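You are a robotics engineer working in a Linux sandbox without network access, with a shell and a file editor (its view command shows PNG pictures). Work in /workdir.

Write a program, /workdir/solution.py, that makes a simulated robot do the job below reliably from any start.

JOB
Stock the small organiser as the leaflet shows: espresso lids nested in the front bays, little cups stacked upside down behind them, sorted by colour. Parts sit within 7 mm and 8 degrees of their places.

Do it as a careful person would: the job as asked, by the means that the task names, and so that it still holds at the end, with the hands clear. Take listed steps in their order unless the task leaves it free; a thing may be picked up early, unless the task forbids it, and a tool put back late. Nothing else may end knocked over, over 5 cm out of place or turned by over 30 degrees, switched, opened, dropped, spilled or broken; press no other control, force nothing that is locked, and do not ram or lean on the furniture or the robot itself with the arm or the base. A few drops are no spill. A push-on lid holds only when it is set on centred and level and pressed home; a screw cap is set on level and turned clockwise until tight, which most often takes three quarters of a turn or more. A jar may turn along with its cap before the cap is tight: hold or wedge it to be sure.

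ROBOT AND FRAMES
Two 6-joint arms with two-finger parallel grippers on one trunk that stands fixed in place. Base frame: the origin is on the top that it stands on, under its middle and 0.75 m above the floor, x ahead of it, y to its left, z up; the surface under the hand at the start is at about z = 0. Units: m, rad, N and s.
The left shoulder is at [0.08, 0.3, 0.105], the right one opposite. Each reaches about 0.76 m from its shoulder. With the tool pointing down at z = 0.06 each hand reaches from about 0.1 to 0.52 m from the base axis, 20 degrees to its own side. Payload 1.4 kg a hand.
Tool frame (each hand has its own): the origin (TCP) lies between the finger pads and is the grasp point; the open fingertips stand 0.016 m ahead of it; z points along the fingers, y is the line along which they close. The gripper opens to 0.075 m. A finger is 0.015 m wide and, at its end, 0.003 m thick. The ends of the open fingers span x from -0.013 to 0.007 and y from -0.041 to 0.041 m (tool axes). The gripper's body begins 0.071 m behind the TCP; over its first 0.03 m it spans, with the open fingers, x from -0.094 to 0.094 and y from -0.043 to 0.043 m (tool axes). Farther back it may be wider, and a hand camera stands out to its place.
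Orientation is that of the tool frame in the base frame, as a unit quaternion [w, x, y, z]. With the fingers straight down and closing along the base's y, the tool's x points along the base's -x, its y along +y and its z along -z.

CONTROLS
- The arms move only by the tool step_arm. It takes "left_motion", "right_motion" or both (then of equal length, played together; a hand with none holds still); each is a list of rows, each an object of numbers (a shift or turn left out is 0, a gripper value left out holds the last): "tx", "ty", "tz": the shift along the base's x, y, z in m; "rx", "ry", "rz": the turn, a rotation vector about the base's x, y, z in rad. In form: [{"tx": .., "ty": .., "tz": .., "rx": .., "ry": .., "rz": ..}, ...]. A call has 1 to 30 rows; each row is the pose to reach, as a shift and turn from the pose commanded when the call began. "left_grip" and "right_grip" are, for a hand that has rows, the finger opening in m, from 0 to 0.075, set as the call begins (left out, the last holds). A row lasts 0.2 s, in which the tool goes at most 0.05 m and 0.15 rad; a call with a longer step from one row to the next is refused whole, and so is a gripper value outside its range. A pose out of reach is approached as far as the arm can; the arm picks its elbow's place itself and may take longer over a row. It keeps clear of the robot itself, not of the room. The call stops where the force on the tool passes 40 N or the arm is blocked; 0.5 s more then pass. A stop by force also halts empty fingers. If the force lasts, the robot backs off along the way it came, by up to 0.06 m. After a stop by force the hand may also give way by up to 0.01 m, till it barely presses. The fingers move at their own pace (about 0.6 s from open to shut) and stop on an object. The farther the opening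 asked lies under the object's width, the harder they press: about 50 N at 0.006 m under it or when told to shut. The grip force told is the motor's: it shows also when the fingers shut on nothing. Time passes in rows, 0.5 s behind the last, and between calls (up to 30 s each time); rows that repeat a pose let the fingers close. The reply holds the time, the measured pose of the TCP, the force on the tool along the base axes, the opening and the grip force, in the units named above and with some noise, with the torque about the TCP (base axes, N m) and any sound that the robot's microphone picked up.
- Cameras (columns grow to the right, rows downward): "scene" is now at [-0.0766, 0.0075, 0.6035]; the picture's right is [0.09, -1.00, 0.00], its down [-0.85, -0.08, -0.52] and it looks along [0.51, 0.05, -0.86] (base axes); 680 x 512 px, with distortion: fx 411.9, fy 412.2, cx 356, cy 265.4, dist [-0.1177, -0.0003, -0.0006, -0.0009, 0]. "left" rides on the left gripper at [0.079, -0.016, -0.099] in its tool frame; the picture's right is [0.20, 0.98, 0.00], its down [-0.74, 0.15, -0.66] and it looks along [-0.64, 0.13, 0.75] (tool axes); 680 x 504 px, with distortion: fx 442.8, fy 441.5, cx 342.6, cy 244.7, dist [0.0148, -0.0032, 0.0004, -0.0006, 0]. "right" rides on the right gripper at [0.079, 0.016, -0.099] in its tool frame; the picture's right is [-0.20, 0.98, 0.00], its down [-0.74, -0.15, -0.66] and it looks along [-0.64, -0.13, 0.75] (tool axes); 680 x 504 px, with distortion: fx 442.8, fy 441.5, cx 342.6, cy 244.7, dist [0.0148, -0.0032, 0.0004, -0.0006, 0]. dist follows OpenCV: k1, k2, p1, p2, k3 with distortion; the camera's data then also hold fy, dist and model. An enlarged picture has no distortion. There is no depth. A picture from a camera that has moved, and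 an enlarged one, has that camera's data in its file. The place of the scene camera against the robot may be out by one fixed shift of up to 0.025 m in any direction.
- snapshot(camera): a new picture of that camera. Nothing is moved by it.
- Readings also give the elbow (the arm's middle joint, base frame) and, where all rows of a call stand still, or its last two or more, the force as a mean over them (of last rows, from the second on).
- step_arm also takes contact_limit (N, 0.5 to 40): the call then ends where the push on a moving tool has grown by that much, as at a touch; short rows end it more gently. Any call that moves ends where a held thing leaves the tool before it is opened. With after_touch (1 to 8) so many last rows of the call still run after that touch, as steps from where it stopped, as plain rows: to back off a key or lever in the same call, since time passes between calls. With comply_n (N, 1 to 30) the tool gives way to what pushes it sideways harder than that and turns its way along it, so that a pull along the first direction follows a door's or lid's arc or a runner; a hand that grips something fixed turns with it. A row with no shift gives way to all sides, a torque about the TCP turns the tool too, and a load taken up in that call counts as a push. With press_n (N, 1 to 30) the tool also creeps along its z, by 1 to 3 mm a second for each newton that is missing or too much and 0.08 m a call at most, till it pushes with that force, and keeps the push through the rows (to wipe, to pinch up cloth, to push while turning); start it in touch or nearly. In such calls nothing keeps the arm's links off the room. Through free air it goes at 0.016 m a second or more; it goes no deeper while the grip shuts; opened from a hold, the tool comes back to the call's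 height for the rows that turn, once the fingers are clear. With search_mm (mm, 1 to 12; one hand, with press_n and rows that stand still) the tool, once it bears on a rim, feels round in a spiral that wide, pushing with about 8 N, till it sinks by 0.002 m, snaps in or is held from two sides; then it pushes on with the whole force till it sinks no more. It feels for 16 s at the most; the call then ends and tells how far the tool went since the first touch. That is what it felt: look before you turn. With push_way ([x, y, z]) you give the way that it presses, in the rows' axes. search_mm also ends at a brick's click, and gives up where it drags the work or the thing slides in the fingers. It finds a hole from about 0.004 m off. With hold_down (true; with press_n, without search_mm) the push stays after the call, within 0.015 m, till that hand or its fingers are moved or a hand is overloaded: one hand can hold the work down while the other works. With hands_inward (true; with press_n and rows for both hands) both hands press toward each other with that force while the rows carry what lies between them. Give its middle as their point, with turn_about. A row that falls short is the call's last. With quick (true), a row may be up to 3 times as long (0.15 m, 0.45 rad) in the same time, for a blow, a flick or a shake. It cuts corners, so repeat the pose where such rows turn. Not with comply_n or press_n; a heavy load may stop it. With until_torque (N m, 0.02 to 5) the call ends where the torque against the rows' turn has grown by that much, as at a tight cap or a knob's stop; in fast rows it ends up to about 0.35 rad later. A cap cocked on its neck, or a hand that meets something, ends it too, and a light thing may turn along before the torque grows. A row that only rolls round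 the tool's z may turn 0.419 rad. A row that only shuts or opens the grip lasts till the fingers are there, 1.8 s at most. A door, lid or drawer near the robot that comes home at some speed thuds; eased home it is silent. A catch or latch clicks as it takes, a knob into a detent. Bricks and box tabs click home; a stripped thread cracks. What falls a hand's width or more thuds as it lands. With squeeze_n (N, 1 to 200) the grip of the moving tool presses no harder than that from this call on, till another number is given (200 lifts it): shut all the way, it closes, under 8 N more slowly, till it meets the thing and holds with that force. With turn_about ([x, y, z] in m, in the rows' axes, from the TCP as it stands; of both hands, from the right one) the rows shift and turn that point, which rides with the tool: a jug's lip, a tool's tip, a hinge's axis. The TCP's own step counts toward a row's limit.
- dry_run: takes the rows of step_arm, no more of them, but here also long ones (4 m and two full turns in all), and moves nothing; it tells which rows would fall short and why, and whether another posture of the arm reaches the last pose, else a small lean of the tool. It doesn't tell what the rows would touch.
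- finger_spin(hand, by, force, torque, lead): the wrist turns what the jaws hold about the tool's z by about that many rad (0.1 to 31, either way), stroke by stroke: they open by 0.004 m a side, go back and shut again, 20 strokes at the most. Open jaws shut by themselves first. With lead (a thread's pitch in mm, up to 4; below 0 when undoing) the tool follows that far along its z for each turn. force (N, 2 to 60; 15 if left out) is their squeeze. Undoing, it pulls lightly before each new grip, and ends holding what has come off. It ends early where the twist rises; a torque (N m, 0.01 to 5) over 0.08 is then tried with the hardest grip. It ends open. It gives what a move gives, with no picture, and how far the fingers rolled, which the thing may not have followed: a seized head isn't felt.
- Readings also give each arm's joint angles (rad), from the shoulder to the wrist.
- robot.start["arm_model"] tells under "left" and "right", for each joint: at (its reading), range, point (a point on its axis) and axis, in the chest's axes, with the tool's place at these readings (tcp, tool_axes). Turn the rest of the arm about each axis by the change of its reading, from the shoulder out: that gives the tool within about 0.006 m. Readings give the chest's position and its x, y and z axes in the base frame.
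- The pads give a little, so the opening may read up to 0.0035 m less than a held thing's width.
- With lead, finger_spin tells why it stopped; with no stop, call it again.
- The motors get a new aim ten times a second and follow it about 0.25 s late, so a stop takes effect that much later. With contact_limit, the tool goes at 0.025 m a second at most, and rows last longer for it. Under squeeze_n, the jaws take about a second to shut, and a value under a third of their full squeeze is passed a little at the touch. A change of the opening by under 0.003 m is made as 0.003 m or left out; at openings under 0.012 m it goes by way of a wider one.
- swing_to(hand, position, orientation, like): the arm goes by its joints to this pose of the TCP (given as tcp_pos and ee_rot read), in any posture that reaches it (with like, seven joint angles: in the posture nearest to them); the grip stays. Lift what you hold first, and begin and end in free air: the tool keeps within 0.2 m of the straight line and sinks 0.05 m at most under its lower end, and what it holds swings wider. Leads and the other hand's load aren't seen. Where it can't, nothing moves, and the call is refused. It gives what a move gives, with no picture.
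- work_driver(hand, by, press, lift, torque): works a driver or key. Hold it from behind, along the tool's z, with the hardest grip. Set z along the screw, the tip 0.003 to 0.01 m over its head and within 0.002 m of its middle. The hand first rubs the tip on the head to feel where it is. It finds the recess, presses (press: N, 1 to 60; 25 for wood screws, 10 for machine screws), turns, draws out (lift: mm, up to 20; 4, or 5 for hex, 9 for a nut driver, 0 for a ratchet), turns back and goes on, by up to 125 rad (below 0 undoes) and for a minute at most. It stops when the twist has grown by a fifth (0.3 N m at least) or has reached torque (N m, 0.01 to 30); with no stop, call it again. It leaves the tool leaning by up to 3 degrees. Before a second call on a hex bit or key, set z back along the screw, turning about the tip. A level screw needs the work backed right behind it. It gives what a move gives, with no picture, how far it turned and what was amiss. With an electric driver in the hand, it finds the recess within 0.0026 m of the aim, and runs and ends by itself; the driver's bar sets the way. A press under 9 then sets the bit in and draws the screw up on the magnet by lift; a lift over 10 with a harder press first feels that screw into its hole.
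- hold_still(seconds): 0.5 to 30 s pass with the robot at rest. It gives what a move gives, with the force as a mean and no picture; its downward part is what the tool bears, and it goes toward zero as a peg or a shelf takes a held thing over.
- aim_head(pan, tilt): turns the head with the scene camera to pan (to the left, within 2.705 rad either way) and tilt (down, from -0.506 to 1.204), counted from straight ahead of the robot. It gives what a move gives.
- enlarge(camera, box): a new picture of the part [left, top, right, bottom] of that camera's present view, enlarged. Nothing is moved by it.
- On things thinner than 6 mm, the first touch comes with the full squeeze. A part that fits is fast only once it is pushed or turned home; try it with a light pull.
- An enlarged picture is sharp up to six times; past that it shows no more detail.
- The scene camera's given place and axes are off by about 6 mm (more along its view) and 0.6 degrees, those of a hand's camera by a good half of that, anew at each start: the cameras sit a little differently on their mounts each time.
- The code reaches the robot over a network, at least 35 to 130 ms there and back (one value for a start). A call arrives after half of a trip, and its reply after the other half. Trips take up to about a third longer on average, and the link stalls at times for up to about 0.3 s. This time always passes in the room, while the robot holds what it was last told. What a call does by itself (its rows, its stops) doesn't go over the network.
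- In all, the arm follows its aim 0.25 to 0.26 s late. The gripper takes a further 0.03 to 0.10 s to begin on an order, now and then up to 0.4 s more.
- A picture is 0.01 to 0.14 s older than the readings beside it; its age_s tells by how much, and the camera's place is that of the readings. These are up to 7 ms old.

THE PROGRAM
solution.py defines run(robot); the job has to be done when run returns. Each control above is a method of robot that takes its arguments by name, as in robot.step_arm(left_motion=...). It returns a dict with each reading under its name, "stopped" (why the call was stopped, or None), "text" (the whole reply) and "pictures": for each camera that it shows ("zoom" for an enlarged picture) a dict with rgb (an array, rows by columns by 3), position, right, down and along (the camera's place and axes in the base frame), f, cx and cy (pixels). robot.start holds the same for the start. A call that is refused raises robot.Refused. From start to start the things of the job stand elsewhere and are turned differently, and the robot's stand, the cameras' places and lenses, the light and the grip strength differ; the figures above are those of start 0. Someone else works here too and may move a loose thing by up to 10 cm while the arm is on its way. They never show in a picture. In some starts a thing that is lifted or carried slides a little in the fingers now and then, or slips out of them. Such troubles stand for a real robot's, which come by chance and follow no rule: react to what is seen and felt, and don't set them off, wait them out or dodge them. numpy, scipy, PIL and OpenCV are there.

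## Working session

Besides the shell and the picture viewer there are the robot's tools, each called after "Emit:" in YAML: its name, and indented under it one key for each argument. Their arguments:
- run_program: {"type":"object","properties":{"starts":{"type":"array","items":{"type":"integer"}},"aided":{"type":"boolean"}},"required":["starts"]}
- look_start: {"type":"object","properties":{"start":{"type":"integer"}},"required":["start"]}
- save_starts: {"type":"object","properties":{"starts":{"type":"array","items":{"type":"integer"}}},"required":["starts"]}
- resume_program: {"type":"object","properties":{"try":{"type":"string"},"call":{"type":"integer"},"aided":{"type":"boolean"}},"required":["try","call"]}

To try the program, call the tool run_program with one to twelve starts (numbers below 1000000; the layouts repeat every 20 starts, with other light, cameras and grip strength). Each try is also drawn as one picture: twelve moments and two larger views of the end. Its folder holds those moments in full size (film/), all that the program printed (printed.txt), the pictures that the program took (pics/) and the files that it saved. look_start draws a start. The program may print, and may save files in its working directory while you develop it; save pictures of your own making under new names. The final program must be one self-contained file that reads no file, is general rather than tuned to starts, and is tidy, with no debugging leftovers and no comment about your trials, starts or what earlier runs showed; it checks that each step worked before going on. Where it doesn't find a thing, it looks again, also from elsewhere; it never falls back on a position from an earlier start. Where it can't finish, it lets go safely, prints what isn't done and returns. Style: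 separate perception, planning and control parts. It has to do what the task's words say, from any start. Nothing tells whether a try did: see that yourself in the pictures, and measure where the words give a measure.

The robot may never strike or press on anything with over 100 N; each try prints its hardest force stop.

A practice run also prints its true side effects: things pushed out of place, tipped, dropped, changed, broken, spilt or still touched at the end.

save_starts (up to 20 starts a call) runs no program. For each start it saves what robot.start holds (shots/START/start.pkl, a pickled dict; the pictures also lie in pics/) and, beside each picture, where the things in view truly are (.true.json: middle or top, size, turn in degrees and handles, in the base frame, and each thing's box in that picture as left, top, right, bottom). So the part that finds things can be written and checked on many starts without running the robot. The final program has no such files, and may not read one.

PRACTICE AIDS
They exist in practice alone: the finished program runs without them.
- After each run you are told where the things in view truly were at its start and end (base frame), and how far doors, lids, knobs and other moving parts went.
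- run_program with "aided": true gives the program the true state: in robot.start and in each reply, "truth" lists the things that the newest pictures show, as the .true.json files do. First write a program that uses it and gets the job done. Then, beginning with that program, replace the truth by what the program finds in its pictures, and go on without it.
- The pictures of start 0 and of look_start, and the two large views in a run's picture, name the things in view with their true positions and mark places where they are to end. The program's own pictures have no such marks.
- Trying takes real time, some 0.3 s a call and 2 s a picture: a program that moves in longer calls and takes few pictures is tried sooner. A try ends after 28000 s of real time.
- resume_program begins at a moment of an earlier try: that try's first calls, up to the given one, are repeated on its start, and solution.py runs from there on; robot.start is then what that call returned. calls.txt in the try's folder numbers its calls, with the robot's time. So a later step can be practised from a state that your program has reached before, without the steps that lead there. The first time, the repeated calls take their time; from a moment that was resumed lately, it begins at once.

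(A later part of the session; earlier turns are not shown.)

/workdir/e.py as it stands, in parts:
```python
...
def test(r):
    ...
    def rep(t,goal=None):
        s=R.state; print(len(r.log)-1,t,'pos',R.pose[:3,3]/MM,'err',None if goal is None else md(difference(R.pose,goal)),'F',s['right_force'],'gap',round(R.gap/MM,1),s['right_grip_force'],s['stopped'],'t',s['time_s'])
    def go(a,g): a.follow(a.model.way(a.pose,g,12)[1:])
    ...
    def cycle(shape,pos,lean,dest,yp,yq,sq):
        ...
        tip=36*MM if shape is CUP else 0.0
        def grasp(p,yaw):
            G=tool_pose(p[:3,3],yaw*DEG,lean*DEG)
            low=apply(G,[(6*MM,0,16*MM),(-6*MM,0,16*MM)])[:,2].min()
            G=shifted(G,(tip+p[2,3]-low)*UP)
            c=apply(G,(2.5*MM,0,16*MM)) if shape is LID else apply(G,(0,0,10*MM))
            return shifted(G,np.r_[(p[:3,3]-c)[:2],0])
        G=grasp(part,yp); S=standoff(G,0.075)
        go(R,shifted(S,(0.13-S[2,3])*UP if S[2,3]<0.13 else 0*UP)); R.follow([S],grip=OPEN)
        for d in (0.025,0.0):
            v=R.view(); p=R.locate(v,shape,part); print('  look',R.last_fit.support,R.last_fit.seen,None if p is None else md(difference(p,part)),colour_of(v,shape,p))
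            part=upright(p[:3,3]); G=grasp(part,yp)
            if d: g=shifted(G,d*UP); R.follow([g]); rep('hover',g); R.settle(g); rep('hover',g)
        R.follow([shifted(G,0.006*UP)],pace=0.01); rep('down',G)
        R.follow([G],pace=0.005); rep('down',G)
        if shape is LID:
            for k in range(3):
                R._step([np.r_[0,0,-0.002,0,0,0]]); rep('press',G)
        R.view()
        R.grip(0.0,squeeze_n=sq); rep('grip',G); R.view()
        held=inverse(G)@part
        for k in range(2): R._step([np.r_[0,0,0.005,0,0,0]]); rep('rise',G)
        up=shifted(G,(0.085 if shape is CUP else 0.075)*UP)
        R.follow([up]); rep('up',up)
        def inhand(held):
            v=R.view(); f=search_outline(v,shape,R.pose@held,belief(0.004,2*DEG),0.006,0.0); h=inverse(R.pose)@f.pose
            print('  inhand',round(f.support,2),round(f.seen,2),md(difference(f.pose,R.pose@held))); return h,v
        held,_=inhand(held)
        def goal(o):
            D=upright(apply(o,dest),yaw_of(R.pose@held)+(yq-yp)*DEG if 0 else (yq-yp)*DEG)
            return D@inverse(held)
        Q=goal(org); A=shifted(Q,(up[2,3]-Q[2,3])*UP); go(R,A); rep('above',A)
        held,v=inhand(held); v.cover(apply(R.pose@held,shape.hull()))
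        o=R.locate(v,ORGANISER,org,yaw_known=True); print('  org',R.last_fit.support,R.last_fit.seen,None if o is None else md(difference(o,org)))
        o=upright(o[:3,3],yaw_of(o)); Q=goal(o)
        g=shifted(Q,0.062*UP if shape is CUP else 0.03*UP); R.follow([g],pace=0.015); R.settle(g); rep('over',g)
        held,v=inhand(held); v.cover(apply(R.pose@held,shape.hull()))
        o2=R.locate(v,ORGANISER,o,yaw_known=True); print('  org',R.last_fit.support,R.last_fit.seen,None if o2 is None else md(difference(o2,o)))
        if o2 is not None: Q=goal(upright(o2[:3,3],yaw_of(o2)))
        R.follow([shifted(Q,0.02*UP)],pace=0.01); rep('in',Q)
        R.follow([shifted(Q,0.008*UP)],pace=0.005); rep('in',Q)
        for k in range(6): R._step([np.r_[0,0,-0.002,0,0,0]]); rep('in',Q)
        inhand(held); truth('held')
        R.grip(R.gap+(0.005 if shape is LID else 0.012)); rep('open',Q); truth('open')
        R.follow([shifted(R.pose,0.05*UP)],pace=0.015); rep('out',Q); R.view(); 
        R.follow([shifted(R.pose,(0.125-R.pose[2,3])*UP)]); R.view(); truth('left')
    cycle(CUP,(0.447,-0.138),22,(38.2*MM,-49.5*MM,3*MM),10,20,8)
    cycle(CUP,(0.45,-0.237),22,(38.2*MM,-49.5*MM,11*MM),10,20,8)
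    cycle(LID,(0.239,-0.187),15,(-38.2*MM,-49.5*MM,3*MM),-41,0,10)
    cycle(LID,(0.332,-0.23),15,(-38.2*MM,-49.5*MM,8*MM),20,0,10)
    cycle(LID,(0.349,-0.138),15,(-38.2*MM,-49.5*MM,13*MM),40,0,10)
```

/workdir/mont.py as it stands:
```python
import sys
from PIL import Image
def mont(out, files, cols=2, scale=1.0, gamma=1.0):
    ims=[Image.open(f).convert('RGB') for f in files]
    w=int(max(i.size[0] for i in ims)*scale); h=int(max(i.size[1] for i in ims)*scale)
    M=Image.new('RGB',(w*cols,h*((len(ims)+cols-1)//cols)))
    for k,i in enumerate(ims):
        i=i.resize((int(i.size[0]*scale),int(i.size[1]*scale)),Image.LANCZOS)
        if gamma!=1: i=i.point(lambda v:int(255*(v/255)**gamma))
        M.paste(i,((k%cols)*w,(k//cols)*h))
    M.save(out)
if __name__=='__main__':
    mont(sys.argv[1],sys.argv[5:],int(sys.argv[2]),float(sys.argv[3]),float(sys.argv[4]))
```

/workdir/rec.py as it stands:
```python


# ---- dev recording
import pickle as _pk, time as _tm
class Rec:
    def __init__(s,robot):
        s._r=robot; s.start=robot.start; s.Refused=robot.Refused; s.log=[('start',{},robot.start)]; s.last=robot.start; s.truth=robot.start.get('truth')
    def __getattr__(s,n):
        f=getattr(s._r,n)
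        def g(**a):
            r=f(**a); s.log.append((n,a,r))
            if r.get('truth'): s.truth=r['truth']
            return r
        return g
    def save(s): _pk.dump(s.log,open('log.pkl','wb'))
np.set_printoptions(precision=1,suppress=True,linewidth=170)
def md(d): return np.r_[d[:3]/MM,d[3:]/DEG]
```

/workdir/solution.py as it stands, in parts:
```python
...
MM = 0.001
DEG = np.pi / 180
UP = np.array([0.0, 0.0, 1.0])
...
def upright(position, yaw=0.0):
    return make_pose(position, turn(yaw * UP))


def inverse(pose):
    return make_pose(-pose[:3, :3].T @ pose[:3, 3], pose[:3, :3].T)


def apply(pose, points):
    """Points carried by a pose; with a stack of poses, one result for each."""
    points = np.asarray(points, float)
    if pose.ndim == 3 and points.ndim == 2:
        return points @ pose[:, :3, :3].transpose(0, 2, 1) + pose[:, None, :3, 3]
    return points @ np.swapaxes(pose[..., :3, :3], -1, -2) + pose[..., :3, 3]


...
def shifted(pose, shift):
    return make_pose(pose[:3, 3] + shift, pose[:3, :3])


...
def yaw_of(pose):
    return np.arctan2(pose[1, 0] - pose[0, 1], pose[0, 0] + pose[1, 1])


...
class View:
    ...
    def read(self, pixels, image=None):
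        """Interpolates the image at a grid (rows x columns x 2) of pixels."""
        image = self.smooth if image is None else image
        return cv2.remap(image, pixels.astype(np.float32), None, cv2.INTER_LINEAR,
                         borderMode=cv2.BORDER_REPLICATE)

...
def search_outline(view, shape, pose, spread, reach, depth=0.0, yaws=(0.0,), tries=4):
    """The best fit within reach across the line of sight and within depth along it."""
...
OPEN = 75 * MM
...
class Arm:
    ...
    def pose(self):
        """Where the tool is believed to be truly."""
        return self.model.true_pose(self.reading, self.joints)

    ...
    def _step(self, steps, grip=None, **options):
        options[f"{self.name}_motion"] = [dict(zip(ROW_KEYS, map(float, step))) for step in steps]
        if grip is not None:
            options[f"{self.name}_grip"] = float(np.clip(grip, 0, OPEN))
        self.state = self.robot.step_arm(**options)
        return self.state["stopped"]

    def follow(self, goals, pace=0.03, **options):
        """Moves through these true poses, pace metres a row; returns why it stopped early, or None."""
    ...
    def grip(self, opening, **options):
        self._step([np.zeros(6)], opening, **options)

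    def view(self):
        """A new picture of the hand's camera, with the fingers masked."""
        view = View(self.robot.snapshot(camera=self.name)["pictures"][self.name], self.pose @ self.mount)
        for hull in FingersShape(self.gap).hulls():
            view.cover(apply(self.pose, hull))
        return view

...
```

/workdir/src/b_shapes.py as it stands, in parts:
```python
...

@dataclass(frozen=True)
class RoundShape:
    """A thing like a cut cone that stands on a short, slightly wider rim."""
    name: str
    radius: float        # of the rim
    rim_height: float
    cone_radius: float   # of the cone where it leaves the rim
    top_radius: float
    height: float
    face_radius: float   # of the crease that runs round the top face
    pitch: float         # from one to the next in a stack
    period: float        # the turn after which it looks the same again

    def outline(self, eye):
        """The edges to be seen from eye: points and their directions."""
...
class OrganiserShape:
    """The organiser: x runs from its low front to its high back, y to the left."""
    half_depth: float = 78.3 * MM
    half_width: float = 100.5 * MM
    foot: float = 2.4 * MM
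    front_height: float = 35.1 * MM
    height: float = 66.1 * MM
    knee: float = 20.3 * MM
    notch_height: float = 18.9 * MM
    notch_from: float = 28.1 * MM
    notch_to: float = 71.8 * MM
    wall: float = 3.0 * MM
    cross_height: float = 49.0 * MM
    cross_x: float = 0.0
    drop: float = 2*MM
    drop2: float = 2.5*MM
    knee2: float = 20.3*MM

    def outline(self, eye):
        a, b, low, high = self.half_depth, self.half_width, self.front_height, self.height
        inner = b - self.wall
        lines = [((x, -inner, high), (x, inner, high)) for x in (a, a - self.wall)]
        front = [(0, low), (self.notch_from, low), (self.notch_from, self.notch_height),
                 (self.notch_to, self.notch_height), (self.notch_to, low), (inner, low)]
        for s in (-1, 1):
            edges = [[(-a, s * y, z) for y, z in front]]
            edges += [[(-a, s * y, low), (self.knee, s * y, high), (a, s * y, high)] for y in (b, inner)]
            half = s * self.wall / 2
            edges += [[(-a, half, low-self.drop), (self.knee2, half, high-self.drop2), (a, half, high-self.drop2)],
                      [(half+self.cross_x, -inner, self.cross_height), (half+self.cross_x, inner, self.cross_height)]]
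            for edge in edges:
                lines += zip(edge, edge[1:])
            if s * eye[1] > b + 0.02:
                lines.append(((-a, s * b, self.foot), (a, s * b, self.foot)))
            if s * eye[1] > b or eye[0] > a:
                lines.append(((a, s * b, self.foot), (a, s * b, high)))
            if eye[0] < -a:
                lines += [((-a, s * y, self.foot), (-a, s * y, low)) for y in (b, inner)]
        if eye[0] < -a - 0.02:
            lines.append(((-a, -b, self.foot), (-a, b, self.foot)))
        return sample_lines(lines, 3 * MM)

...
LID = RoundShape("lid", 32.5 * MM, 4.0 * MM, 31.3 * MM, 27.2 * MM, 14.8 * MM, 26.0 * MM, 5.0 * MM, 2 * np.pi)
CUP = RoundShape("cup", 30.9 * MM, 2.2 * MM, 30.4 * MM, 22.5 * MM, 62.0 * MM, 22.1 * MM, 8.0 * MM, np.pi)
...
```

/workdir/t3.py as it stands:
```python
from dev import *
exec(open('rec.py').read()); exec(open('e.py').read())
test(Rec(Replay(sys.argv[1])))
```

View /workdir/v/a.png

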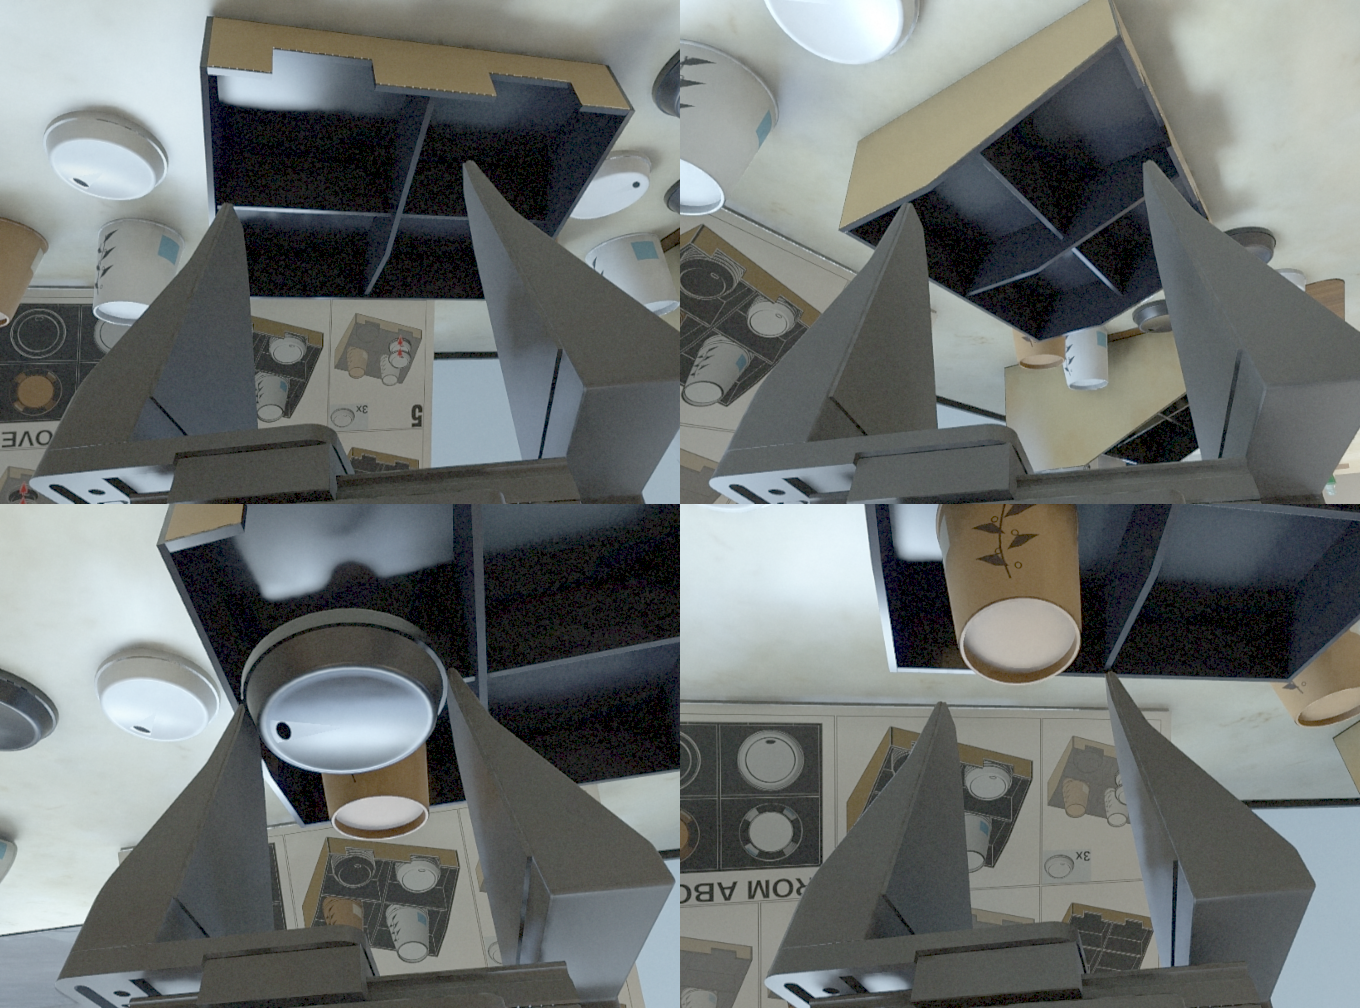

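```bash
cd /workdir && python3 - <<'EOF'
s=open('/workdir/src/b_shapes.py').read()
s=s.replace('''    cross_height: float = 49.0 * MM
    cross_x: float = 0.0
    drop: float = 2*MM
    drop2: float = 2.5*MM
    knee2: float = 20.3*MM
''','''    cross_height: float = 48.0 * MM    # of the wall between the front and the back bays
    middle_drop: float = 3.0 * MM      # of the wall between the left and the right bays, below the sides
''').replace("knee: float = 20.3","knee: float = 19.7").replace("foot: float = 2.4","foot: float = 2.5")
s=s.replace('''            edges += [[(-a, half, low-self.drop), (self.knee2, half, high-self.drop2), (a, half, high-self.drop2)],
                      [(half+self.cross_x, -inner, self.cross_height), (half+self.cross_x, inner, self.cross_height)]]
''','''            edges += [[(x, half, z - self.middle_drop) for x, z in ((-a, low), (self.knee, high), (a, high))],
                      [(half, y, self.cross_height) for y in (-inner, inner)]]
''')
s=s.replace('''@dataclass(frozen=True)
class OrganiserShape:''','''@dataclass(frozen=True)
class SqueezedShape:
    """A round shape that a grip has made narrower along its y axis."""
    whole: RoundShape
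    narrowing: float

    def outline(self, eye):
        scale = np.array([1, self.narrowing, 1])
        points, tangents = self.whole.outline(eye / scale)
        return points * scale, tangents * scale


@dataclass(frozen=True)
class OrganiserShape:''')
open('/workdir/src/b_shapes.py','w').write(s)
s=open('/workdir/e.py').read()
s=s.replace("R.grip(0.0,squeeze_n=sq); rep('grip',G); R.view()","""R.grip(sq); rep('grip',G); R.view()""")
s=s.replace("held=inverse(G)@part","held=inverse(G)@upright(part[:3,3],yp*DEG)")
s=s.replace("f=search_outline(v,shape,R.pose@held","f=search_outline(v,SqueezedShape(shape,min(1,R.gap/(0.0515 if shape is CUP else 0.0645))),R.pose@held")
s=s.replace("D=upright(apply(o,dest),yaw_of(R.pose@held)+(yq-yp)*DEG if 0 else (yq-yp)*DEG)","D=upright(apply(o,dest),yq*DEG)")
s=s.replace("go(R,A); rep('above',A)","A=shifted(A,np.array([-0.025,0,0])); go(R,A); rep('above',A)")
s=s.replace("g=shifted(Q,0.062*UP if shape is CUP else 0.03*UP); R.follow([g],pace=0.015)","g=shifted(Q,(0.062 if dest[2]<0.03 else 0.068)*UP if shape is CUP else 0.03*UP); R.follow([shifted(Q,(up[2,3]-Q[2,3])*UP),g],pace=0.015)")
s=s.replace("up=shifted(G,(0.085 if shape is CUP else 0.075)*UP)","up=shifted(G,(0.1 if shape is CUP else 0.07)*UP)")
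s=s.replace("R.grip(R.gap+(0.005 if shape is LID else 0.012))","R.grip(0.0695 if shape is LID else OPEN)")
s=s.replace("R.follow([shifted(R.pose,(0.125-R.pose[2,3])*UP)])","R.follow([shifted(R.pose,np.array([-0.03,0,max(0.125-R.pose[2,3],0.015)]))])")
s=s.replace("for k in range(6): R._step","for k in range(7): R._step").replace("for k in range(3):\n                R._step([np.r_[0,0,-0.002","for k in range(1):\n                R._step([np.r_[0,0,-0.002")
s=s.replace("3*MM),10,20,8)","28*MM),10,20,0.047)").replace("11*MM),10,20,8)","36*MM),10,20,0.047)").replace(",0,10)",",0,0.062)")
s=s.replace("shifted(S,(0.13-S[2,3])*UP if S[2,3]<0.13 else 0*UP)","shifted(S,((0.15 if shape is CUP else 0.13)-S[2,3])*UP)")
open('/workdir/e.py','w').write(s)
EOF
cat src/*.py rec.py e.py > solution.py; python3 t3.py 006 2>&1 | tail -3
```

```text
    assert s.rec[s.k][0]==n,(s.k,n,s.rec[s.k][0])
           ^^^^^^^^^^^^^^^^
AssertionError: (32, 'step_arm', 'snapshot')
```

Emit:
run_program:
  starts: [11]
  aided: true

```text
start 11: the program ran to its end; ended at 186 s after 213 calls; force stops 0; side effects: none; picture: runs/007_start11/film.png
truly, at the start (base frame, m): small organiser middle [0.332, 0.025, 0.033], turned -90.0 degrees; little paper cup middle [0.447, -0.138, 0.031], turned -115.0 degrees; little paper cup middle [0.437, 0.283, 0.031], turned -45.0 degrees; little paper cup middle [0.439, 0.181, 0.031], turned -83.0 degrees; little paper cup middle [0.45, -0.237, 0.031], turned 16.0 degrees; espresso lid middle [0.239, -0.187, 0.008], turned -49.0 degrees; espresso lid middle [0.332, -0.23, 0.008], turned 33.0 degrees; espresso lid middle [0.339, 0.283, 0.008], turned 116.0 degrees; espresso lid middle [0.247, 0.19, 0.008], turned -161.0 degrees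; espresso lid middle [0.345, 0.189, 0.008], turned -130.0 degrees; espresso lid middle [0.23, 0.286, 0.008], turned -63.0 degrees; espresso lid middle [0.349, -0.138, 0.008], turned 36.0 degrees; cup lid middle [0.346, 0.387, 0.041], turned 120.0 degrees; cup lid middle [0.346, 0.387, 0.035], turned 30.0 degrees; paper cup middle [0.39, -0.42, 0.065], turned -70.0 degrees; paper cup middle [0.526, 0.387, 0.157], turned 157.0 degrees
truly, at the end (base frame, m): small organiser middle [0.332, 0.026, 0.033], turned -90.0 degrees; little paper cup middle [0.372, -0.022, 0.059], turned -104.0 degrees; little paper cup middle [0.437, 0.283, 0.031], turned -45.0 degrees; little paper cup middle [0.439, 0.181, 0.031], turned -83.0 degrees; little paper cup middle [0.373, -0.022, 0.071], turned 27.0 degrees; espresso lid middle [0.294, -0.023, 0.014], turned -10.0 degrees; espresso lid middle [0.295, -0.027, 0.02], turned 8.0 degrees; espresso lid middle [0.339, 0.283, 0.008], turned 116.0 degrees; espresso lid middle [0.247, 0.19, 0.008], turned -161.0 degrees; espresso lid middle [0.345, 0.189, 0.008], turned -130.0 degrees; espresso lid middle [0.23, 0.286, 0.008], turned -63.0 degrees; espresso lid middle [0.349, -0.138, 0.008], turned 36.0 degrees; cup lid middle [0.346, 0.387, 0.041], turned 120.0 degrees; cup lid middle [0.346, 0.387, 0.035], turned 30.0 degrees; cup lid middle [0.265, -0.325, 0.009], turned 10.0 degrees; organiser leaflet middle [0.625, -0.078, 0.133], turned -90.0 degrees
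0.8  1.2 -0.9  0. ]
  org 0.6731709794214643 0.36114732724902215 [-0.   0.4  0.   0.1  0.2  0.1]
196 in pos [301.8 -12.7  52.4] err [-0.5 -1.4 17.6 -0.1  0.4 -0.1] F [-2.0, -1.9, -0.1] gap 61.9 0.1 None t 173.9
197 in pos [301.  -11.3  47.4] err [-1.2  0.  12.6 -0.2  0.3  0.1] F [-1.6, -4.1, 2.0] gap 61.9 0.0 None t 175.0
198 in pos [301.4 -11.9  47.2] err [-0.8 -0.5 12.4 -0.2  0.4 -0. ] F [-0.5, -1.5, 2.8] gap 61.7 0.1 None t 175.9
199 in pos [301.5 -12.3  45.8] err [-0.7 -0.9 10.9 -0.2  0.3 -0. ] F [-0.2, -1.5, 3.6] gap 61.7 0.1 None t 176.7
200 in pos [301.5 -12.5  43.5] err [-0.8 -1.1  8.7 -0.3  0.3 -0. ] F [-0.2, -1.2, 2.9] gap 61.9 0.0 None t 177.6
201 in pos [301.6 -12.6  42.7] err [-0.6 -1.2  7.8 -0.2  0.3 -0. ] F [-0.6, -0.9, 3.0] gap 61.9 0.0 None t 178.4
202 in pos [301.6 -13.2  41.9] err [-0.6 -1.8  7.1 -0.4  0.3  0.2] F [0.1, -0.6, 3.2] gap 61.9 0.7 None t 179.3
203 in pos [301.5 -13.2  41.1] err [-0.7 -1.8  6.2 -0.5  0.3  0.1] F [1.5, -1.6, 6.0] gap 61.9 0.0 None t 180.1
204 in pos [301.7 -13.2  40.9] err [-0.5 -1.8  6.1 -0.5  0.3  0.1] F [0.3, -1.1, 6.8] gap 61.9 0.3 None t 181.0
  inhand 0.24 0.94 [-4.2  4.1 -4.1 -0.5  0.5  0. ]
   TRUTH held small organiser [0.332, 0.025, 0.033] -90.0 0 [0.0, 0.066]
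   TRUTH held little paper cup [0.372, -0.023, 0.059] -104.0 0 [0.028, 0.09]
   TRUTH held little paper cup [0.373, -0.023, 0.071] 27.0 0 [0.04, 0.102]
   TRUTH held espresso lid [0.294, -0.024, 0.013] -10.0 0 [0.006, 0.021]
   TRUTH held espresso lid [0.295, -0.028, 0.022] 8.0 15 [0.005, 0.038]
207 open pos [301.3 -15.8  41.2] err [-0.9 -4.4  6.3 -0.8  0.  -0. ] F [0.0, -1.6, 3.6] gap 69.8 0.0 None t 182.7
   TRUTH open small organiser [0.332, 0.025, 0.033] -90.0 0 [0.0, 0.066]
   TRUTH open little paper cup [0.372, -0.022, 0.059] -104.0 0 [0.028, 0.09]
   TRUTH open little paper cup [0.373, -0.022, 0.071] 27.0 0 [0.04, 0.102]
   TRUTH open espresso lid [0.295, -0.023, 0.014] -10.0 0 [0.006, 0.021]
   TRUTH open espresso lid [0.295, -0.028, 0.02] 8.0 11 [0.007, 0.034]
209 out pos [304.7 -11.9  72.9] err [ 2.5 -0.5 38.  -0.8  0.  -0. ] F [-1.3, -1.4, -0.9] gap 70.1 0.1 None t 184.3
   TRUTH left small organiser [0.332, 0.026, 0.033] -90.0 0 [0.0, 0.066]
   TRUTH left little paper cup [0.372, -0.022, 0.059] -104.0 0 [0.028, 0.09]
   TRUTH left little paper cup [0.373, -0.022, 0.071] 27.0 0 [0.04, 0.102]
   TRUTH left espresso lid [0.294, -0.023, 0.014] -10.0 0 [0.006, 0.021]
   TRUTH left espresso lid [0.295, -0.027, 0.02] 8.0 11 [0.007, 0.034]
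```

```bash
cd /workdir; grep -v "TRUTH.*organiser" runs/007_start11/printed.txt | sed 's/ None t .*//; s/little paper //; s/espresso //' | cut -c1-150 | awk 'NR<175' | grep -v "TRUTH \(held\|open\) cup \[0.37[23], -0.02[23], 0.0\(59\|71\)\] .*xx"; ls runs/007_start11/pics | grep png | tr '\n' ' '
```

```text
mount True
org 0.8026421281056797 [ 1.2 -0.1 -0.4 -0.   0.2 -0. ]
org 0.7090282098793043 [-1.2  0.3 -0.9 -0.2  0.3  0.1]
  look 0.8233209230397172 1.0 [ 2.   0.2 -0.9 -0.2 -0.7 -0. ] white
14 hover pos [ 442.6 -139.    75.2] err [-2.7 -0.5 -1.9 -0.6  0.5 -0.1] F [-3.4, -0.5, -0.7] gap 74.9 0.1
17 hover pos [ 445.2 -138.6   76.1] err [-0.2 -0.1 -1.1  0.1  0.2 -0.1] F [0.9, 0.6, 0.3] gap 74.9 0.1
  look 0.8179522459992209 0.8562874251497006 [-1.2  0.7  0.9 -0.2  0.1  0. ] white
19 down pos [ 443.7 -139.    62.2] err [-0.4 -1.3  9.1  0.1  0.2  0.2] F [0.2, 0.5, 0.6] gap 74.9 0.0
20 down pos [ 443.9 -137.    55.3] err [-0.2  0.8  2.2  0.3 -0.1  0.2] F [1.2, -0.5, 1.6] gap 74.9 0.1
22 grip pos [ 444.5 -137.3   54.9] err [ 0.4  0.5  1.8  0.2 -0.3  0.1] F [0.4, 0.0, -0.4] gap 47.5 1.9
24 rise pos [ 443.1 -138.2   55.7] err [-1.  -0.5  2.7  0.2  0.1  0. ] F [2.5, 1.2, 0.3] gap 47.3 1.7
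25 rise pos [ 443.2 -137.3   59.3] err [-0.9  0.4  6.2 -0.   0.2  0.2] F [-1.5, 0.6, -0.2] gap 47.3 1.7
26 up pos [ 443.2 -136.9  158.2] err [-0.9  0.9  5.1  0.2 -0.5  0.1] F [-2.9, -0.5, -1.4] gap 47.3 1.6
  inhand 0.81 0.81 [-0.6  0.5  0.1  1.1  0.2  0.1]
28 above pos [342.7 -24.9 148.7] err [ 0.8  0.3 -4.4 -0.1  0.4  0.1] F [2.9, 2.3, 0.9] gap 47.3 1.2
  inhand 0.79 0.81 [-0.1  0.   0.  -0.   0.3 -0.2]
  org 0.7630170853532248 0.32073011734028684 [-0.5 -0.5  1.  -0.1  0.2  0.1]
31 over pos [366.  -25.5 143.3] err [-0.5  0.1 -0.6 -0.3  0.2  0.1] F [-2.6, -2.0, -2.3] gap 47.3 2.4
  inhand 0.79 0.81 [ 0.3  0.4 -0.   0.9 -1.1  0.5]
  org 0.8120606488668349 0.24857142857142858 [-0.3 -0.3 -0.6 -0.1  0.1 -0.1]
33 in pos [367.5 -25.7 102.4] err [ 0.8 -0.1 21.   0.3 -0.6  0.3] F [-0.3, 1.4, 0.6] gap 47.3 1.4
34 in pos [366.6 -25.8  90.3] err [-0.2 -0.2  8.9  0.2 -0.2 -0.3] F [-0.7, -0.5, -0.8] gap 47.3 1.7
35 in pos [367.  -25.7  89.1] err [ 0.3 -0.   7.7  0.2 -0.1 -0.3] F [1.0, -0.3, 0.5] gap 47.3 1.8
36 in pos [367.4 -25.7  87.5] err [ 0.7 -0.1  6.1  0.2 -0.1 -0.2] F [0.0, -0.7, 0.2] gap 47.3 2.2
37 in pos [367.7 -25.4  85.6] err [ 0.9  0.2  4.2  0.2 -0.2 -0.1] F [-0.5, 0.8, 0.4] gap 47.3 1.5
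38 in pos [367.6 -25.5  83.7] err [ 0.9  0.1  2.2  0.2 -0.1 -0.1] F [0.5, -0.2, -0.2] gap 47.3 1.6
39 in pos [367.5 -25.7  82. ] err [ 0.8 -0.1  0.5  0.2 -0.1 -0.1] F [0.1, -0.6, 1.8] gap 47.3 1.3
40 in pos [367.5 -25.7  81.8] err [ 0.8 -0.1  0.3  0.2 -0.1 -0.1] F [0.7, 1.0, 2.0] gap 47.3 1.5
41 in pos [367.6 -25.6  80.7] err [ 0.9 -0.  -0.7  0.2 -0.2 -0.1] F [-0.1, 0.2, 2.4] gap 47.3 2.0
  inhand 0.68 0.8 [ 0.1 -0.4  1.1 -0.5  0.  -0.3]
   TRUTH held cup [0.37, -0.026, 0.059] -106.0 0 [0.028, 0.09]
44 open pos [367.7 -25.6  80.7] err [ 1.  -0.  -0.7  0.2 -0.2 -0.3] F [0.4, 0.3, 0.7] gap 74.9 0.0
   TRUTH open cup [0.37, -0.026, 0.059] -106.0 0 [0.028, 0.09]
46 out pos [367.3 -26.  123.5] err [ 0.6 -0.4 42.1  0.1 -0.1 -0.3] F [-2.3, -2.3, -2.1] gap 74.9 0.0
   TRUTH left cup [0.37, -0.026, 0.059] -106.0 0 [0.028, 0.09]
  look 0.8622388254251275 1.0 [ 0.   0.4 -1.1 -0.2  0.   0. ] brown
54 hover pos [ 443.5 -237.8   77.6] err [-2.8 -0.6  0.6 -0.  -0.   0.2] F [-2.1, -0.9, -0.3] gap 74.9 0.1
55 hover pos [ 447. -237.   77.] err [ 0.7  0.2 -0.   0.1 -0.1  0.3] F [-0.5, 0.2, 0.4] gap 74.9 0.0
  look 0.8913726194516722 0.8622754491017964 [ 0.6  1.1  0.6 -0.2  0.   0. ] brown
57 down pos [ 450.  -235.4   61.4] err [ 3.1  0.7  8.8  0.3 -0.4 -0.2] F [-0.5, -0.2, 0.9] gap 74.9 0.0
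58 down pos [ 447.1 -236.2   52.4] err [ 0.1 -0.  -0.2  0.1 -0.1 -0.1] F [-0.1, 0.5, 1.0] gap 74.9 0.0
60 grip pos [ 446.7 -235.9   50.8] err [-0.2  0.3 -1.8 -0.   0.1  0. ] F [-0.1, -0.4, -0.1] gap 47.3 1.7
62 rise pos [ 445.9 -236.3   52.1] err [-1.1 -0.1 -0.5 -0.1  0.5  0. ] F [-0.9, 0.0, -0.7] gap 47.3 1.6
63 rise pos [ 446.1 -235.7   56.6] err [-0.8  0.5  4.  -0.1  0.6  0. ] F [2.7, 0.3, -0.5] gap 47.3 1.6
64 up pos [ 447.5 -235.9  151.8] err [ 0.5  0.3 -0.8  0.  -0.2 -0.1] F [-1.9, -0.4, -0.9] gap 47.3 1.3
  inhand 0.77 0.8 [ 1.2  0.8  1.7  1.1  0.9 -0.2]
66 above pos [338.8 -24.6 157.3] err [-0.9  1.3  4.7  0.1 -0.3  0.2] F [-1.2, -1.8, -2.7] gap 47.3 1.6
  inhand 0.77 0.81 [-0.2  0.1  0.2  0.   0.1  0.3]
  org 0.7628392955230688 0.28292046936114734 [-0.5 -0.8  0.2 -0.1  0.2  0.1]
69 over pos [364.3 -26.9 155.2] err [-0.1 -0.1 -0.2  0.2  0.2  0.1] F [-0.6, -1.6, 0.1] gap 47.3 1.7
  inhand 0.74 0.81 [-0.1 -0.2 -0.  -0.2  0.1 -0.2]
  org 0.824587157461483 0.23285714285714285 [-0.1 -0.1  0.1  0.1  0.1 -0.1]
71 in pos [365.3 -26.6 105.4] err [ 1.   0.3 17.9 -0.2  0.2 -0.2] F [1.5, 1.4, 1.3] gap 47.3 1.6
72 in pos [366.3 -26.2  99.5] err [ 2.   0.7 12.   0.4 -0.7 -0. ] F [2.4, 2.6, 1.3] gap 48.0 6.2
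73 in pos [366.6 -25.1  97.7] err [ 2.4  1.8 10.2  0.6 -0.7  0.1] F [0.3, 1.2, 0.9] gap 48.2 7.4
74 in pos [367.  -25.5  97.1] err [ 2.8  1.4  9.6  0.6 -0.8  0. ] F [2.0, 2.6, 2.9] gap 48.5 8.2
75 in pos [367.2 -25.   95.6] err [ 3.   1.9  8.   0.7 -1.   0.2] F [0.8, 0.7, 0.2] gap 48.5 9.3
76 in pos [367.1 -24.7  94.8] err [ 2.8  2.2  7.2  0.8 -1.1  0.2] F [1.4, 0.7, 0.4] gap 48.7 9.7
77 in pos [367.4 -24.6  93.9] err [ 3.1  2.3  6.4  0.8 -1.1  0.2] F [0.9, 0.5, 1.0] gap 48.7 10.7
78 in pos [367.9 -24.8  92.7] err [ 3.6  2.1  5.1  0.9 -1.2  0.1] F [0.6, 0.6, 2.1] gap 49.0 16.3
79 in pos [367.9 -24.7  92.2] err [ 3.6  2.2  4.6  0.9 -1.2  0.1] F [0.5, 1.7, 2.1] gap 49.0 16.3
  inhand 0.66 0.79 [-0.5 -0.   1.4 -0.9  1.5  0.3]
   TRUTH held cup [0.371, -0.024, 0.059] -104.0 0 [0.028, 0.09]
   TRUTH held cup [0.371, -0.024, 0.074] 27.0 1 [0.042, 0.105]
82 open pos [366.5 -25.1  89. ] err [ 2.2  1.8  1.4  0.8 -1.   0.1] F [-0.5, -1.0, 1.0] gap 74.9 0.1
   TRUTH open cup [0.371, -0.024, 0.059] -104.0 0 [0.028, 0.09]
   TRUTH open cup [0.371, -0.024, 0.071] 26.0 0 [0.04, 0.102]
84 out pos [365.6 -27.9 133.7] err [ 1.4 -1.  46.2  0.3 -0.6 -0. ] F [0.9, 1.4, 0.2] gap 74.9 0.0
   TRUTH left cup [0.371, -0.024, 0.059] -104.0 0 [0.028, 0.09]
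   TRUTH left cup [0.371, -0.024, 0.071] 26.0 0 [0.04, 0.102]
  look 0.9088399285597829 1.0 [ 0.9 -1.4 -1.  -0.4  0.5  0. ] black
92 hover pos [ 239.4 -186.8   41.7] err [ 0.8  0.4  0.7 -0.4 -0.1 -0.3] F [-0.8, 0.6, 1.7] gap 74.9 0.0
95 hover pos [ 238.6 -188.1   40.3] err [-0.  -0.8 -0.7 -0.   0.   0. ] F [-0.2, -0.2, 0.0] gap 74.9 0.0
  look 0.9192068652047147 1.0 [-0.3  1.4  0.1 -0.2  0.6  0. ] black
97 down pos [ 239.7 -186.7   25.6] err [ 1.4 -0.8  9.5  0.2 -0.3  0.1] F [-1.0, 0.4, 0.9] gap 74.9 0.1
98 down pos [ 238.4 -185.1   17.1] err [ 0.1  0.7  0.9  0.   0.  -0.3] F [0.1, 0.2, 2.9] gap 74.9 0.0
99 press pos [ 238.3 -184.9   17.1] err [-0.   1.   0.9  0.   0.  -0.2] F [0.1, -0.7, 4.6] gap 74.9 0.0
101 grip pos [ 237.  -185.9   17.1] err [-1.3 -0.   0.9 -0.4  0.2 -0.3] F [0.8, -0.8, 3.2] gap 64.1 16.8
103 rise pos [ 236.8 -185.8   17.1] err [-1.5  0.1  1.  -0.4  0.2 -0.2] F [-0.2, -0.5, 0.1] gap 64.1 16.4
104 rise pos [ 236.6 -185.7   19.9] err [-1.7  0.2  3.8 -0.4  0.2 -0.2] F [0.4, 0.1, -0.3] gap 64.1 16.7
105 up pos [ 239.3 -184.7   86.9] err [ 0.9  1.2  0.8  0.3 -0.1  0.2] F [-0.4, 0.2, 0.1] gap 64.1 16.5
  inhand 0.8 0.87 [ 0.2 -0.3 -0.5 -0.1  0.3  0.1]
107 above pos [265.5 -26.2  87.9] err [-1.2 -1.7  1.8 -0.2  0.5 -0.5] F [0.1, -1.2, -1.3] gap 64.1 16.0
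  inhand 0.72 0.88 [ 0.1 -0.1 -1.1  0.5  1.6 -0. ]
  org 0.6846326552500982 0.4641460234680574 [-1.9  1.7  0.7  0.2  0.   0.5]
112 over pos [290.1 -23.6  51.1] err [ 0.4 -0.7 -1.1 -0.2 -0.  -0.1] F [0.5, 0.2, 0.2] gap 64.1 16.6
  inhand 0.63 0.88 [ 0.3  0.3 -0.2  0.7 -0.3 -0. ]
  org 0.6691787747937189 0.4211212516297262 [ 2.1 -1.1  0.2  0.  -0.  -0.3]
114 in pos [290.8 -23.8  45.1] err [-0.4  0.  22.6  0.1  0.  -0. ] F [0.7, 1.7, 1.0] gap 64.1 16.6
115 in pos [291.6 -23.3  31.8] err [ 0.4  0.5  9.3  0.3 -0.2 -0.1] F [-0.3, -0.4, 0.8] gap 64.1 16.2
116 in pos [291.1 -23.4  29.7] err [-0.1  0.4  7.1  0.2 -0.1 -0.1] F [-0.6, -0.1, -0.1] gap 64.1 16.8
117 in pos [291.2 -23.2  28.4] err [-0.1  0.6  5.8  0.3 -0.2 -0.1] F [0.0, -0.3, 0.8] gap 64.1 16.0
118 in pos [291.  -23.4  26.3] err [-0.3  0.4  3.7  0.3 -0.2 -0.1] F [-0.2, 0.1, -0.4] gap 64.1 16.6
119 in pos [291.  -23.6  24.2] err [-0.2  0.2  1.6  0.2 -0.2 -0.1] F [-0.6, -0.5, 0.2] gap 64.1 15.5
120 in pos [290.1 -22.6  23.7] err [-1.2  1.1  1.1  0.2 -0.2  0.1] F [-2.8, -1.8, 1.3] gap 64.1 16.0
121 in pos [290.8 -23.4  23.4] err [-0.4  0.4  0.8  0.3 -0.2 -0.1] F [-1.0, 0.3, 3.4] gap 64.1 16.4
122 in pos [290.9 -23.5  23.4] err [-0.3  0.3  0.8  0.3 -0.2 -0.1] F [0.0, 0.6, 5.2] gap 64.1 16.0
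  inhand 0.46 0.9 [ 5.  -1.2 -2.2 -1.4 -0.8 -0. ]
   TRUTH held cup [0.371, -0.024, 0.071] 26.0 0 [0.04, 0.102]
   TRUTH held lid [0.292, -0.025, 0.014] -8.0 1 [0.006, 0.022]
125 open pos [291.6 -23.1  23.5] err [ 0.4  0.6  1.   0.1 -0.4  0.1] F [-0.3, -0.5, 4.3] gap 69.8 0.0
   TRUTH open cup [0.371, -0.024, 0.071] 26.0 0 [0.04, 0.102]
   TRUTH open lid [0.292, -0.025, 0.014] -8.0 0 [0.006, 0.021]
127 out pos [290.7 -24.4  62.3] err [-0.5 -0.6 39.8 -0.5  0.2  0.1] F [-0.9, -0.6, -1.2] gap 70.1 0.0
   TRUTH left cup [0.371, -0.024, 0.059] -104.0 0 [0.028, 0.09]
   TRUTH left cup [0.371, -0.024, 0.071] 26.0 0 [0.04, 0.102]
   TRUTH left lid [0.292, -0.025, 0.014] -8.0 0 [0.006, 0.021]
  look 0.8588823585197872 1.0 [ 0.3  0.6 -1.   0.3  1.1 -0. ] black
135 hover pos [ 328.5 -230.6   39.7] err [-2.2 -0.6 -1.3  0.4  0.6  0.1] F [-2.0, -0.8, -1.1] gap 74.9 0.1
138 hover pos [ 332.9 -229.9   42.1] err [ 2.3  0.1  1.  -0.  -0.5  0.1] F [0.6, 0.6, -0.5] gap 74.9 0.1
  look 0.9200509030246176 1.0 [ 0.5 -0.2  0.1  0.1  0.6 -0. ] black
140 down pos [ 328.9 -230.5   22.8] err [-2.3 -0.3  6.7 -0.1  0.2 -0. ] F [0.9, -0.1, 1.1] gap 74.9 0.2
141 down pos [ 331.5 -229.2   16.8] err [ 0.3  0.9  0.7 -0.1  0.3  0.1] F [-2.6, -1.3, 2.2] gap 74.9 0.1
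142 press pos [ 331.7 -230.    16.9] err [ 0.5  0.2  0.8 -0.1  0.1 -0. ] F [-0.7, -0.7, 2.3] gap 74.9 0.0
144 grip pos [ 332.3 -230.6   17. ] err [ 1.1 -0.4  0.9 -0.2 -0.1 -0.2] F [-1.7, -0.1, 2.5] gap 64.3 16.6
146 rise pos [ 331.1 -230.6   17.2] err [-0.1 -0.4  1.2 -0.2  0.3 -0.2] F [-1.8, -0.2, -1.2] gap 64.3 16.4
147 rise pos [ 330.4 -230.8   19.9] err [-0.7 -0.6  3.8 -0.3  0.7 -0.2] F [-1.9, -0.1, -0.2] gap 64.3 16.9
148 up pos [ 332.1 -230.5   85.9] err [ 0.9 -0.3 -0.2  0.2 -0.2  0.1] F [0.2, 0.6, -0.6] gap 64.3 16.7
  inhand 0.92 0.86 [-0.5 -0.3 -0.   0.5  0.4 -0. ]
150 above pos [267.7 -23.5  88.3] err [ 0.1  0.7  2.2  0.5 -0.3  0.3] F [1.2, 2.1, 0.2] gap 64.3 16.7
  inhand 0.74 0.87 [ 0.2  0.  -1.2  0.3  1.5  0. ]
  org 0.6864066744201605 0.4654498044328553 [-0.9  0.7  0.9  0.1  0.   0.4]
153 over pos [291.7 -23.5  56.7] err [ 0.3  0.2 -0.4 -0.2 -0.1 -0.2] F [0.0, 1.3, 0.8] gap 64.3 16.6
  inhand 0.61 0.87 [ 0.1  0.1 -0.   0.1 -0.1 -0. ]
  org 0.6511192477995011 0.4198174706649283 [ 1.3 -0.7 -0.4  0.1 -0.2 -0.1]
155 in pos [293.4 -25.3  46.3] err [ 0.8 -1.  19.5  0.  -0.3 -0. ] F [0.5, 1.0, 0.8] gap 64.3 17.1
156 in pos [292.9 -23.8  35. ] err [ 0.2  0.5  8.2  0.  -0.3 -0. ] F [-1.7, -1.4, 0.0] gap 64.3 17.1
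157 in pos [293.3 -23.4  34.2] err [ 0.6  0.9  7.5  0.1 -0.4 -0. ] F [0.4, -0.2, -0.1] gap 64.3 16.4
158 in pos [292.5 -24.6  29.5] err [-0.2 -0.3  2.8 -0.3 -0.   0. ] F [0.0, -1.1, -0.3] gap 64.3 17.5
159 in pos [292.4 -23.5  29. ] err [-0.3  0.9  2.2 -0.2 -0.1  0.2] F [1.3, 1.1, 0.2] gap 64.3 16.5
160 in pos [293.1 -23.8  28.7] err [ 0.4  0.5  2.  -0.2 -0.3  0.1] F [0.5, 0.1, 0.8] gap 64.3 16.4
161 in pos [293.5 -24.   28.6] err [ 0.8  0.3  1.9 -0.2 -0.3  0.1] F [0.3, 0.3, 3.7] gap 64.3 16.9
162 in pos [293.1 -23.7  28.5] err [ 0.4  0.6  1.7 -0.1 -0.3  0.1] F [-0.4, -1.3, 4.2] gap 64.3 16.6
163 in pos [293.2 -23.1  27.6] err [ 0.5  1.3  0.9 -0.1 -0.3  0.2] F [-0.6, -0.8, 4.0] gap 64.3 17.1
  inhand 0.44 0.87 [ 2.8 -1.1 -0.9  0.4 -0.6  0. ]
   TRUTH held cup [0.371, -0.024, 0.059] -104.0 0 [0.028, 0.09]
   TRUTH held cup [0.371, -0.024, 0.071] 26.0 0 [0.04, 0.102]
   TRUTH held lid [0.294, -0.025, 0.014] -8.0 0 [0.006, 0.021]
   TRUTH held lid [0.294, -0.025, 0.019] 13.0 0 [0.011, 0.027]
166 open pos [293.5 -24.1  24.5] err [ 0.8  0.2 -2.2  0.2 -0.3  0.1] F [-0.1, -0.8, 0.6] gap 69.4 0.0
   TRUTH open cup [0.371, -0.024, 0.059] -104.0 0 [0.028, 0.09]
   TRUTH open cup [0.371, -0.024, 0.071] 26.0 0 [0.04, 0.102]
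   TRUTH open lid [0.294, -0.025, 0.014] -10.0 0 [0.006, 0.021]
   TRUTH open lid [0.294, -0.028, 0.021] 9.0 8 [0.008, 0.033]
168 out pos [292.7 -24.4  65.2] err [ 0.1 -0.1 38.5 -0.6  0.3  0.1] F [0.3, -0.7, -0.1] gap 69.4 0.1
   TRUTH left cup [0.371, -0.024, 0.059] -104.0 0 [0.028, 0.09]
   TRUTH left cup [0.371, -0.024, 0.071] 26.0 0 [0.04, 0.102]
   TRUTH left lid [0.294, -0.025, 0.014] -10.0 0 [0.006, 0.021]
   TRUTH left lid [0.294, -0.028, 0.02] 9.0 8 [0.008, 0.033]
  look 0.7545141052583207 1.0 [ 0.8  1.3 -1.9 -0.2 -1.   0. ] white
176 hover pos [ 347.  -139.3   37.3] err [-1.5 -1.4 -2.8  0.1  0.8  0.3] F [0.7, 0.4, 0.5] gap 74.9 0.1
179 hover pos [ 349.8 -136.5   41.1] err [ 1.2  1.3  1.  -0.  -0.4 -0. ] F [0.6, 0.9, -0.4] gap 74.9 0.0
  look 0.5271387765017719 1.0 [-0.7  0.2 -0.4 -0.3 -0.2 -0. ] white
181 down pos [ 349.6 -137.4   27.3] err [ 1.7  0.2 12.6  0.4 -0.8 -0. ] F [0.6, 0.0, 0.3] gap 74.9 0.1
182 down pos [ 350.4 -135.4   25.3] err [ 2.5  2.2 10.6  0.9 -0.9  0.2] F [-1.9, -1.7, 7.6] gap 74.9 0.0
183 press pos [ 350.1 -135.    25.1] err [ 2.2  2.6 10.4  1.1 -0.9  0.2] F [-1.7, -2.7, 8.5] gap 74.9 0.0
185 grip pos [ 349.9 -135.9   21.5] err [ 2.   1.8  6.8  0.6 -0.4  0.2] F [-0.8, -0.4, 7.1] gap 61.9 0.1
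187 rise pos [ 349.9 -136.1   21.7] err [ 2.   1.6  7.   0.6 -0.4  0.2] F [-1.0, -0.1, 5.1] gap 61.9 0.0
188 rise pos [ 349.8 -136.    22. ] err [ 1.9  1.7  7.3  0.5 -0.4  0.3] F [0.3, -1.3, 1.0] gap 61.9 0.0
189 up pos [ 343.7 -140.1   78.3] err [-4.2 -2.4 -6.4 -0.9  1.3 -0.2] F [-1.2, -1.9, -1.0] gap 61.9 0.1
  inhand 0.09 0.86 [ 3.2 -1.1 -0.6 -2.3  0.3 -0. ]
191 above pos [264.4 -22.5  87.3] err [-0.4 -0.4  2.6  0.  -0.4  0.1] F [-1.4, -2.0, -1.2] gap 61.9 0.0
  inhand 0.26 0.89 [-9.  -4.2 -5.1  0.1  0.1 -0.1]
  org 0.7074404249874826 0.4784876140808344 [-0.8  0.4  0.4 -0.1  0.2  0.2]
194 over pos [298.8 -17.2  66.6] err [ 0.7  0.3  0.6 -0.1 -0.3 -0.1] F [-0.1, -0.1, -0.4] gap 61.9 0.0
  inhand 0.22 0.91 [-3.7 -5.4  0.8  1.2 -0.9  0. ]
  org 0.6731709794214643 0.36114732724902215 [-0.   0.4  0.   0.1  0.2  0.1]
196 in pos [301.8 -12.7  52.4] err [-0.5 -1.4 17.6 -0.1  0.4 -0.1] F [-2.0, -1.9, -0.1] gap 61.9 0.1
197 in pos [301.  -11.3  47.4] err [-1.2  0.  12.6 -0.2  0.3  0.1] F [-1.6, -4.1, 2.0] gap 61.9 0.0
198 in pos [301.4 -11.9  47.2] err [-0.8 -0.5 12.4 -0.2  0.4 -0. ] F [-0.5, -1.5, 2.8] gap 61.7 0.1
199 in pos [301.5 -12.3  45.8] err [-0.7 -0.9 10.9 -0.2  0.3 -0. ] F [-0.2, -1.5, 3.6] gap 61.7 0.1
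200 in pos [301.5 -12.5  43.5] err [-0.8 -1.1  8.7 -0.3  0.3 -0. ] F [-0.2, -1.2, 2.9] gap 61.9 0.0
201 in pos [301.6 -12.6  42.7] err [-0.6 -1.2  7.8 -0.2  0.3 -0. ] F [-0.6, -0.9, 3.0] gap 61.9 0.0
202 in pos [301.6 -13.2  41.9] err [-0.6 -1.8  7.1 -0.4  0.3  0.2] F [0.1, -0.6, 3.2] gap 61.9 0.7
000_left.png 000_right.png 000_scene.png 007_right.png 010_right.png 012_right.png 016_right.png 022_right.png 025_right.png 027_right.png 032_right.png 034_right.png 038_right.png 050_right.png 051_scene.png 053_scene.png 055_right.png 057_right.png 058_scene.png 061_right.png 065_right.png 068_right.png 070_right.png 075_right.png 077_right.png 081_right.png 093_right.png 094_scene.png 096_scene.png 098_right.png 100_right.png 101_scene.png 104_right.png 110_right.png 115_right.png 117_right.png 121_right.png 124_right.png 129_right.png 141_right.png 142_scene.png 144_scene.png 146_right.png 148_right.png 149_scene.png 152_right.png 158_right.png 162_right.png 164_right.png 169_right.png 171_right.png 174_right.png 185_right.png 187_scene.png 189_scene.png 191_right.png 193_right.png 194_scene.png 197_right.png 202_right.png 207_right.png 209_right.png 213_right.png 216_right.png 219_right.png 230_right.png 231_scene.png 233_scene.png 235_right.png 237_right.png 238_scene.png 
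```

```bash
cd /workdir/runs/007_start11/pics && python3 ../../../mont.py ../../../v/a.png 3 0.7 0.6 124_right.png 129_right.png 141_right.png 148_right.png 185_right.png 193_right.png 197_right.png 202_right.png 207_right.png
```

```text
(no output)
```

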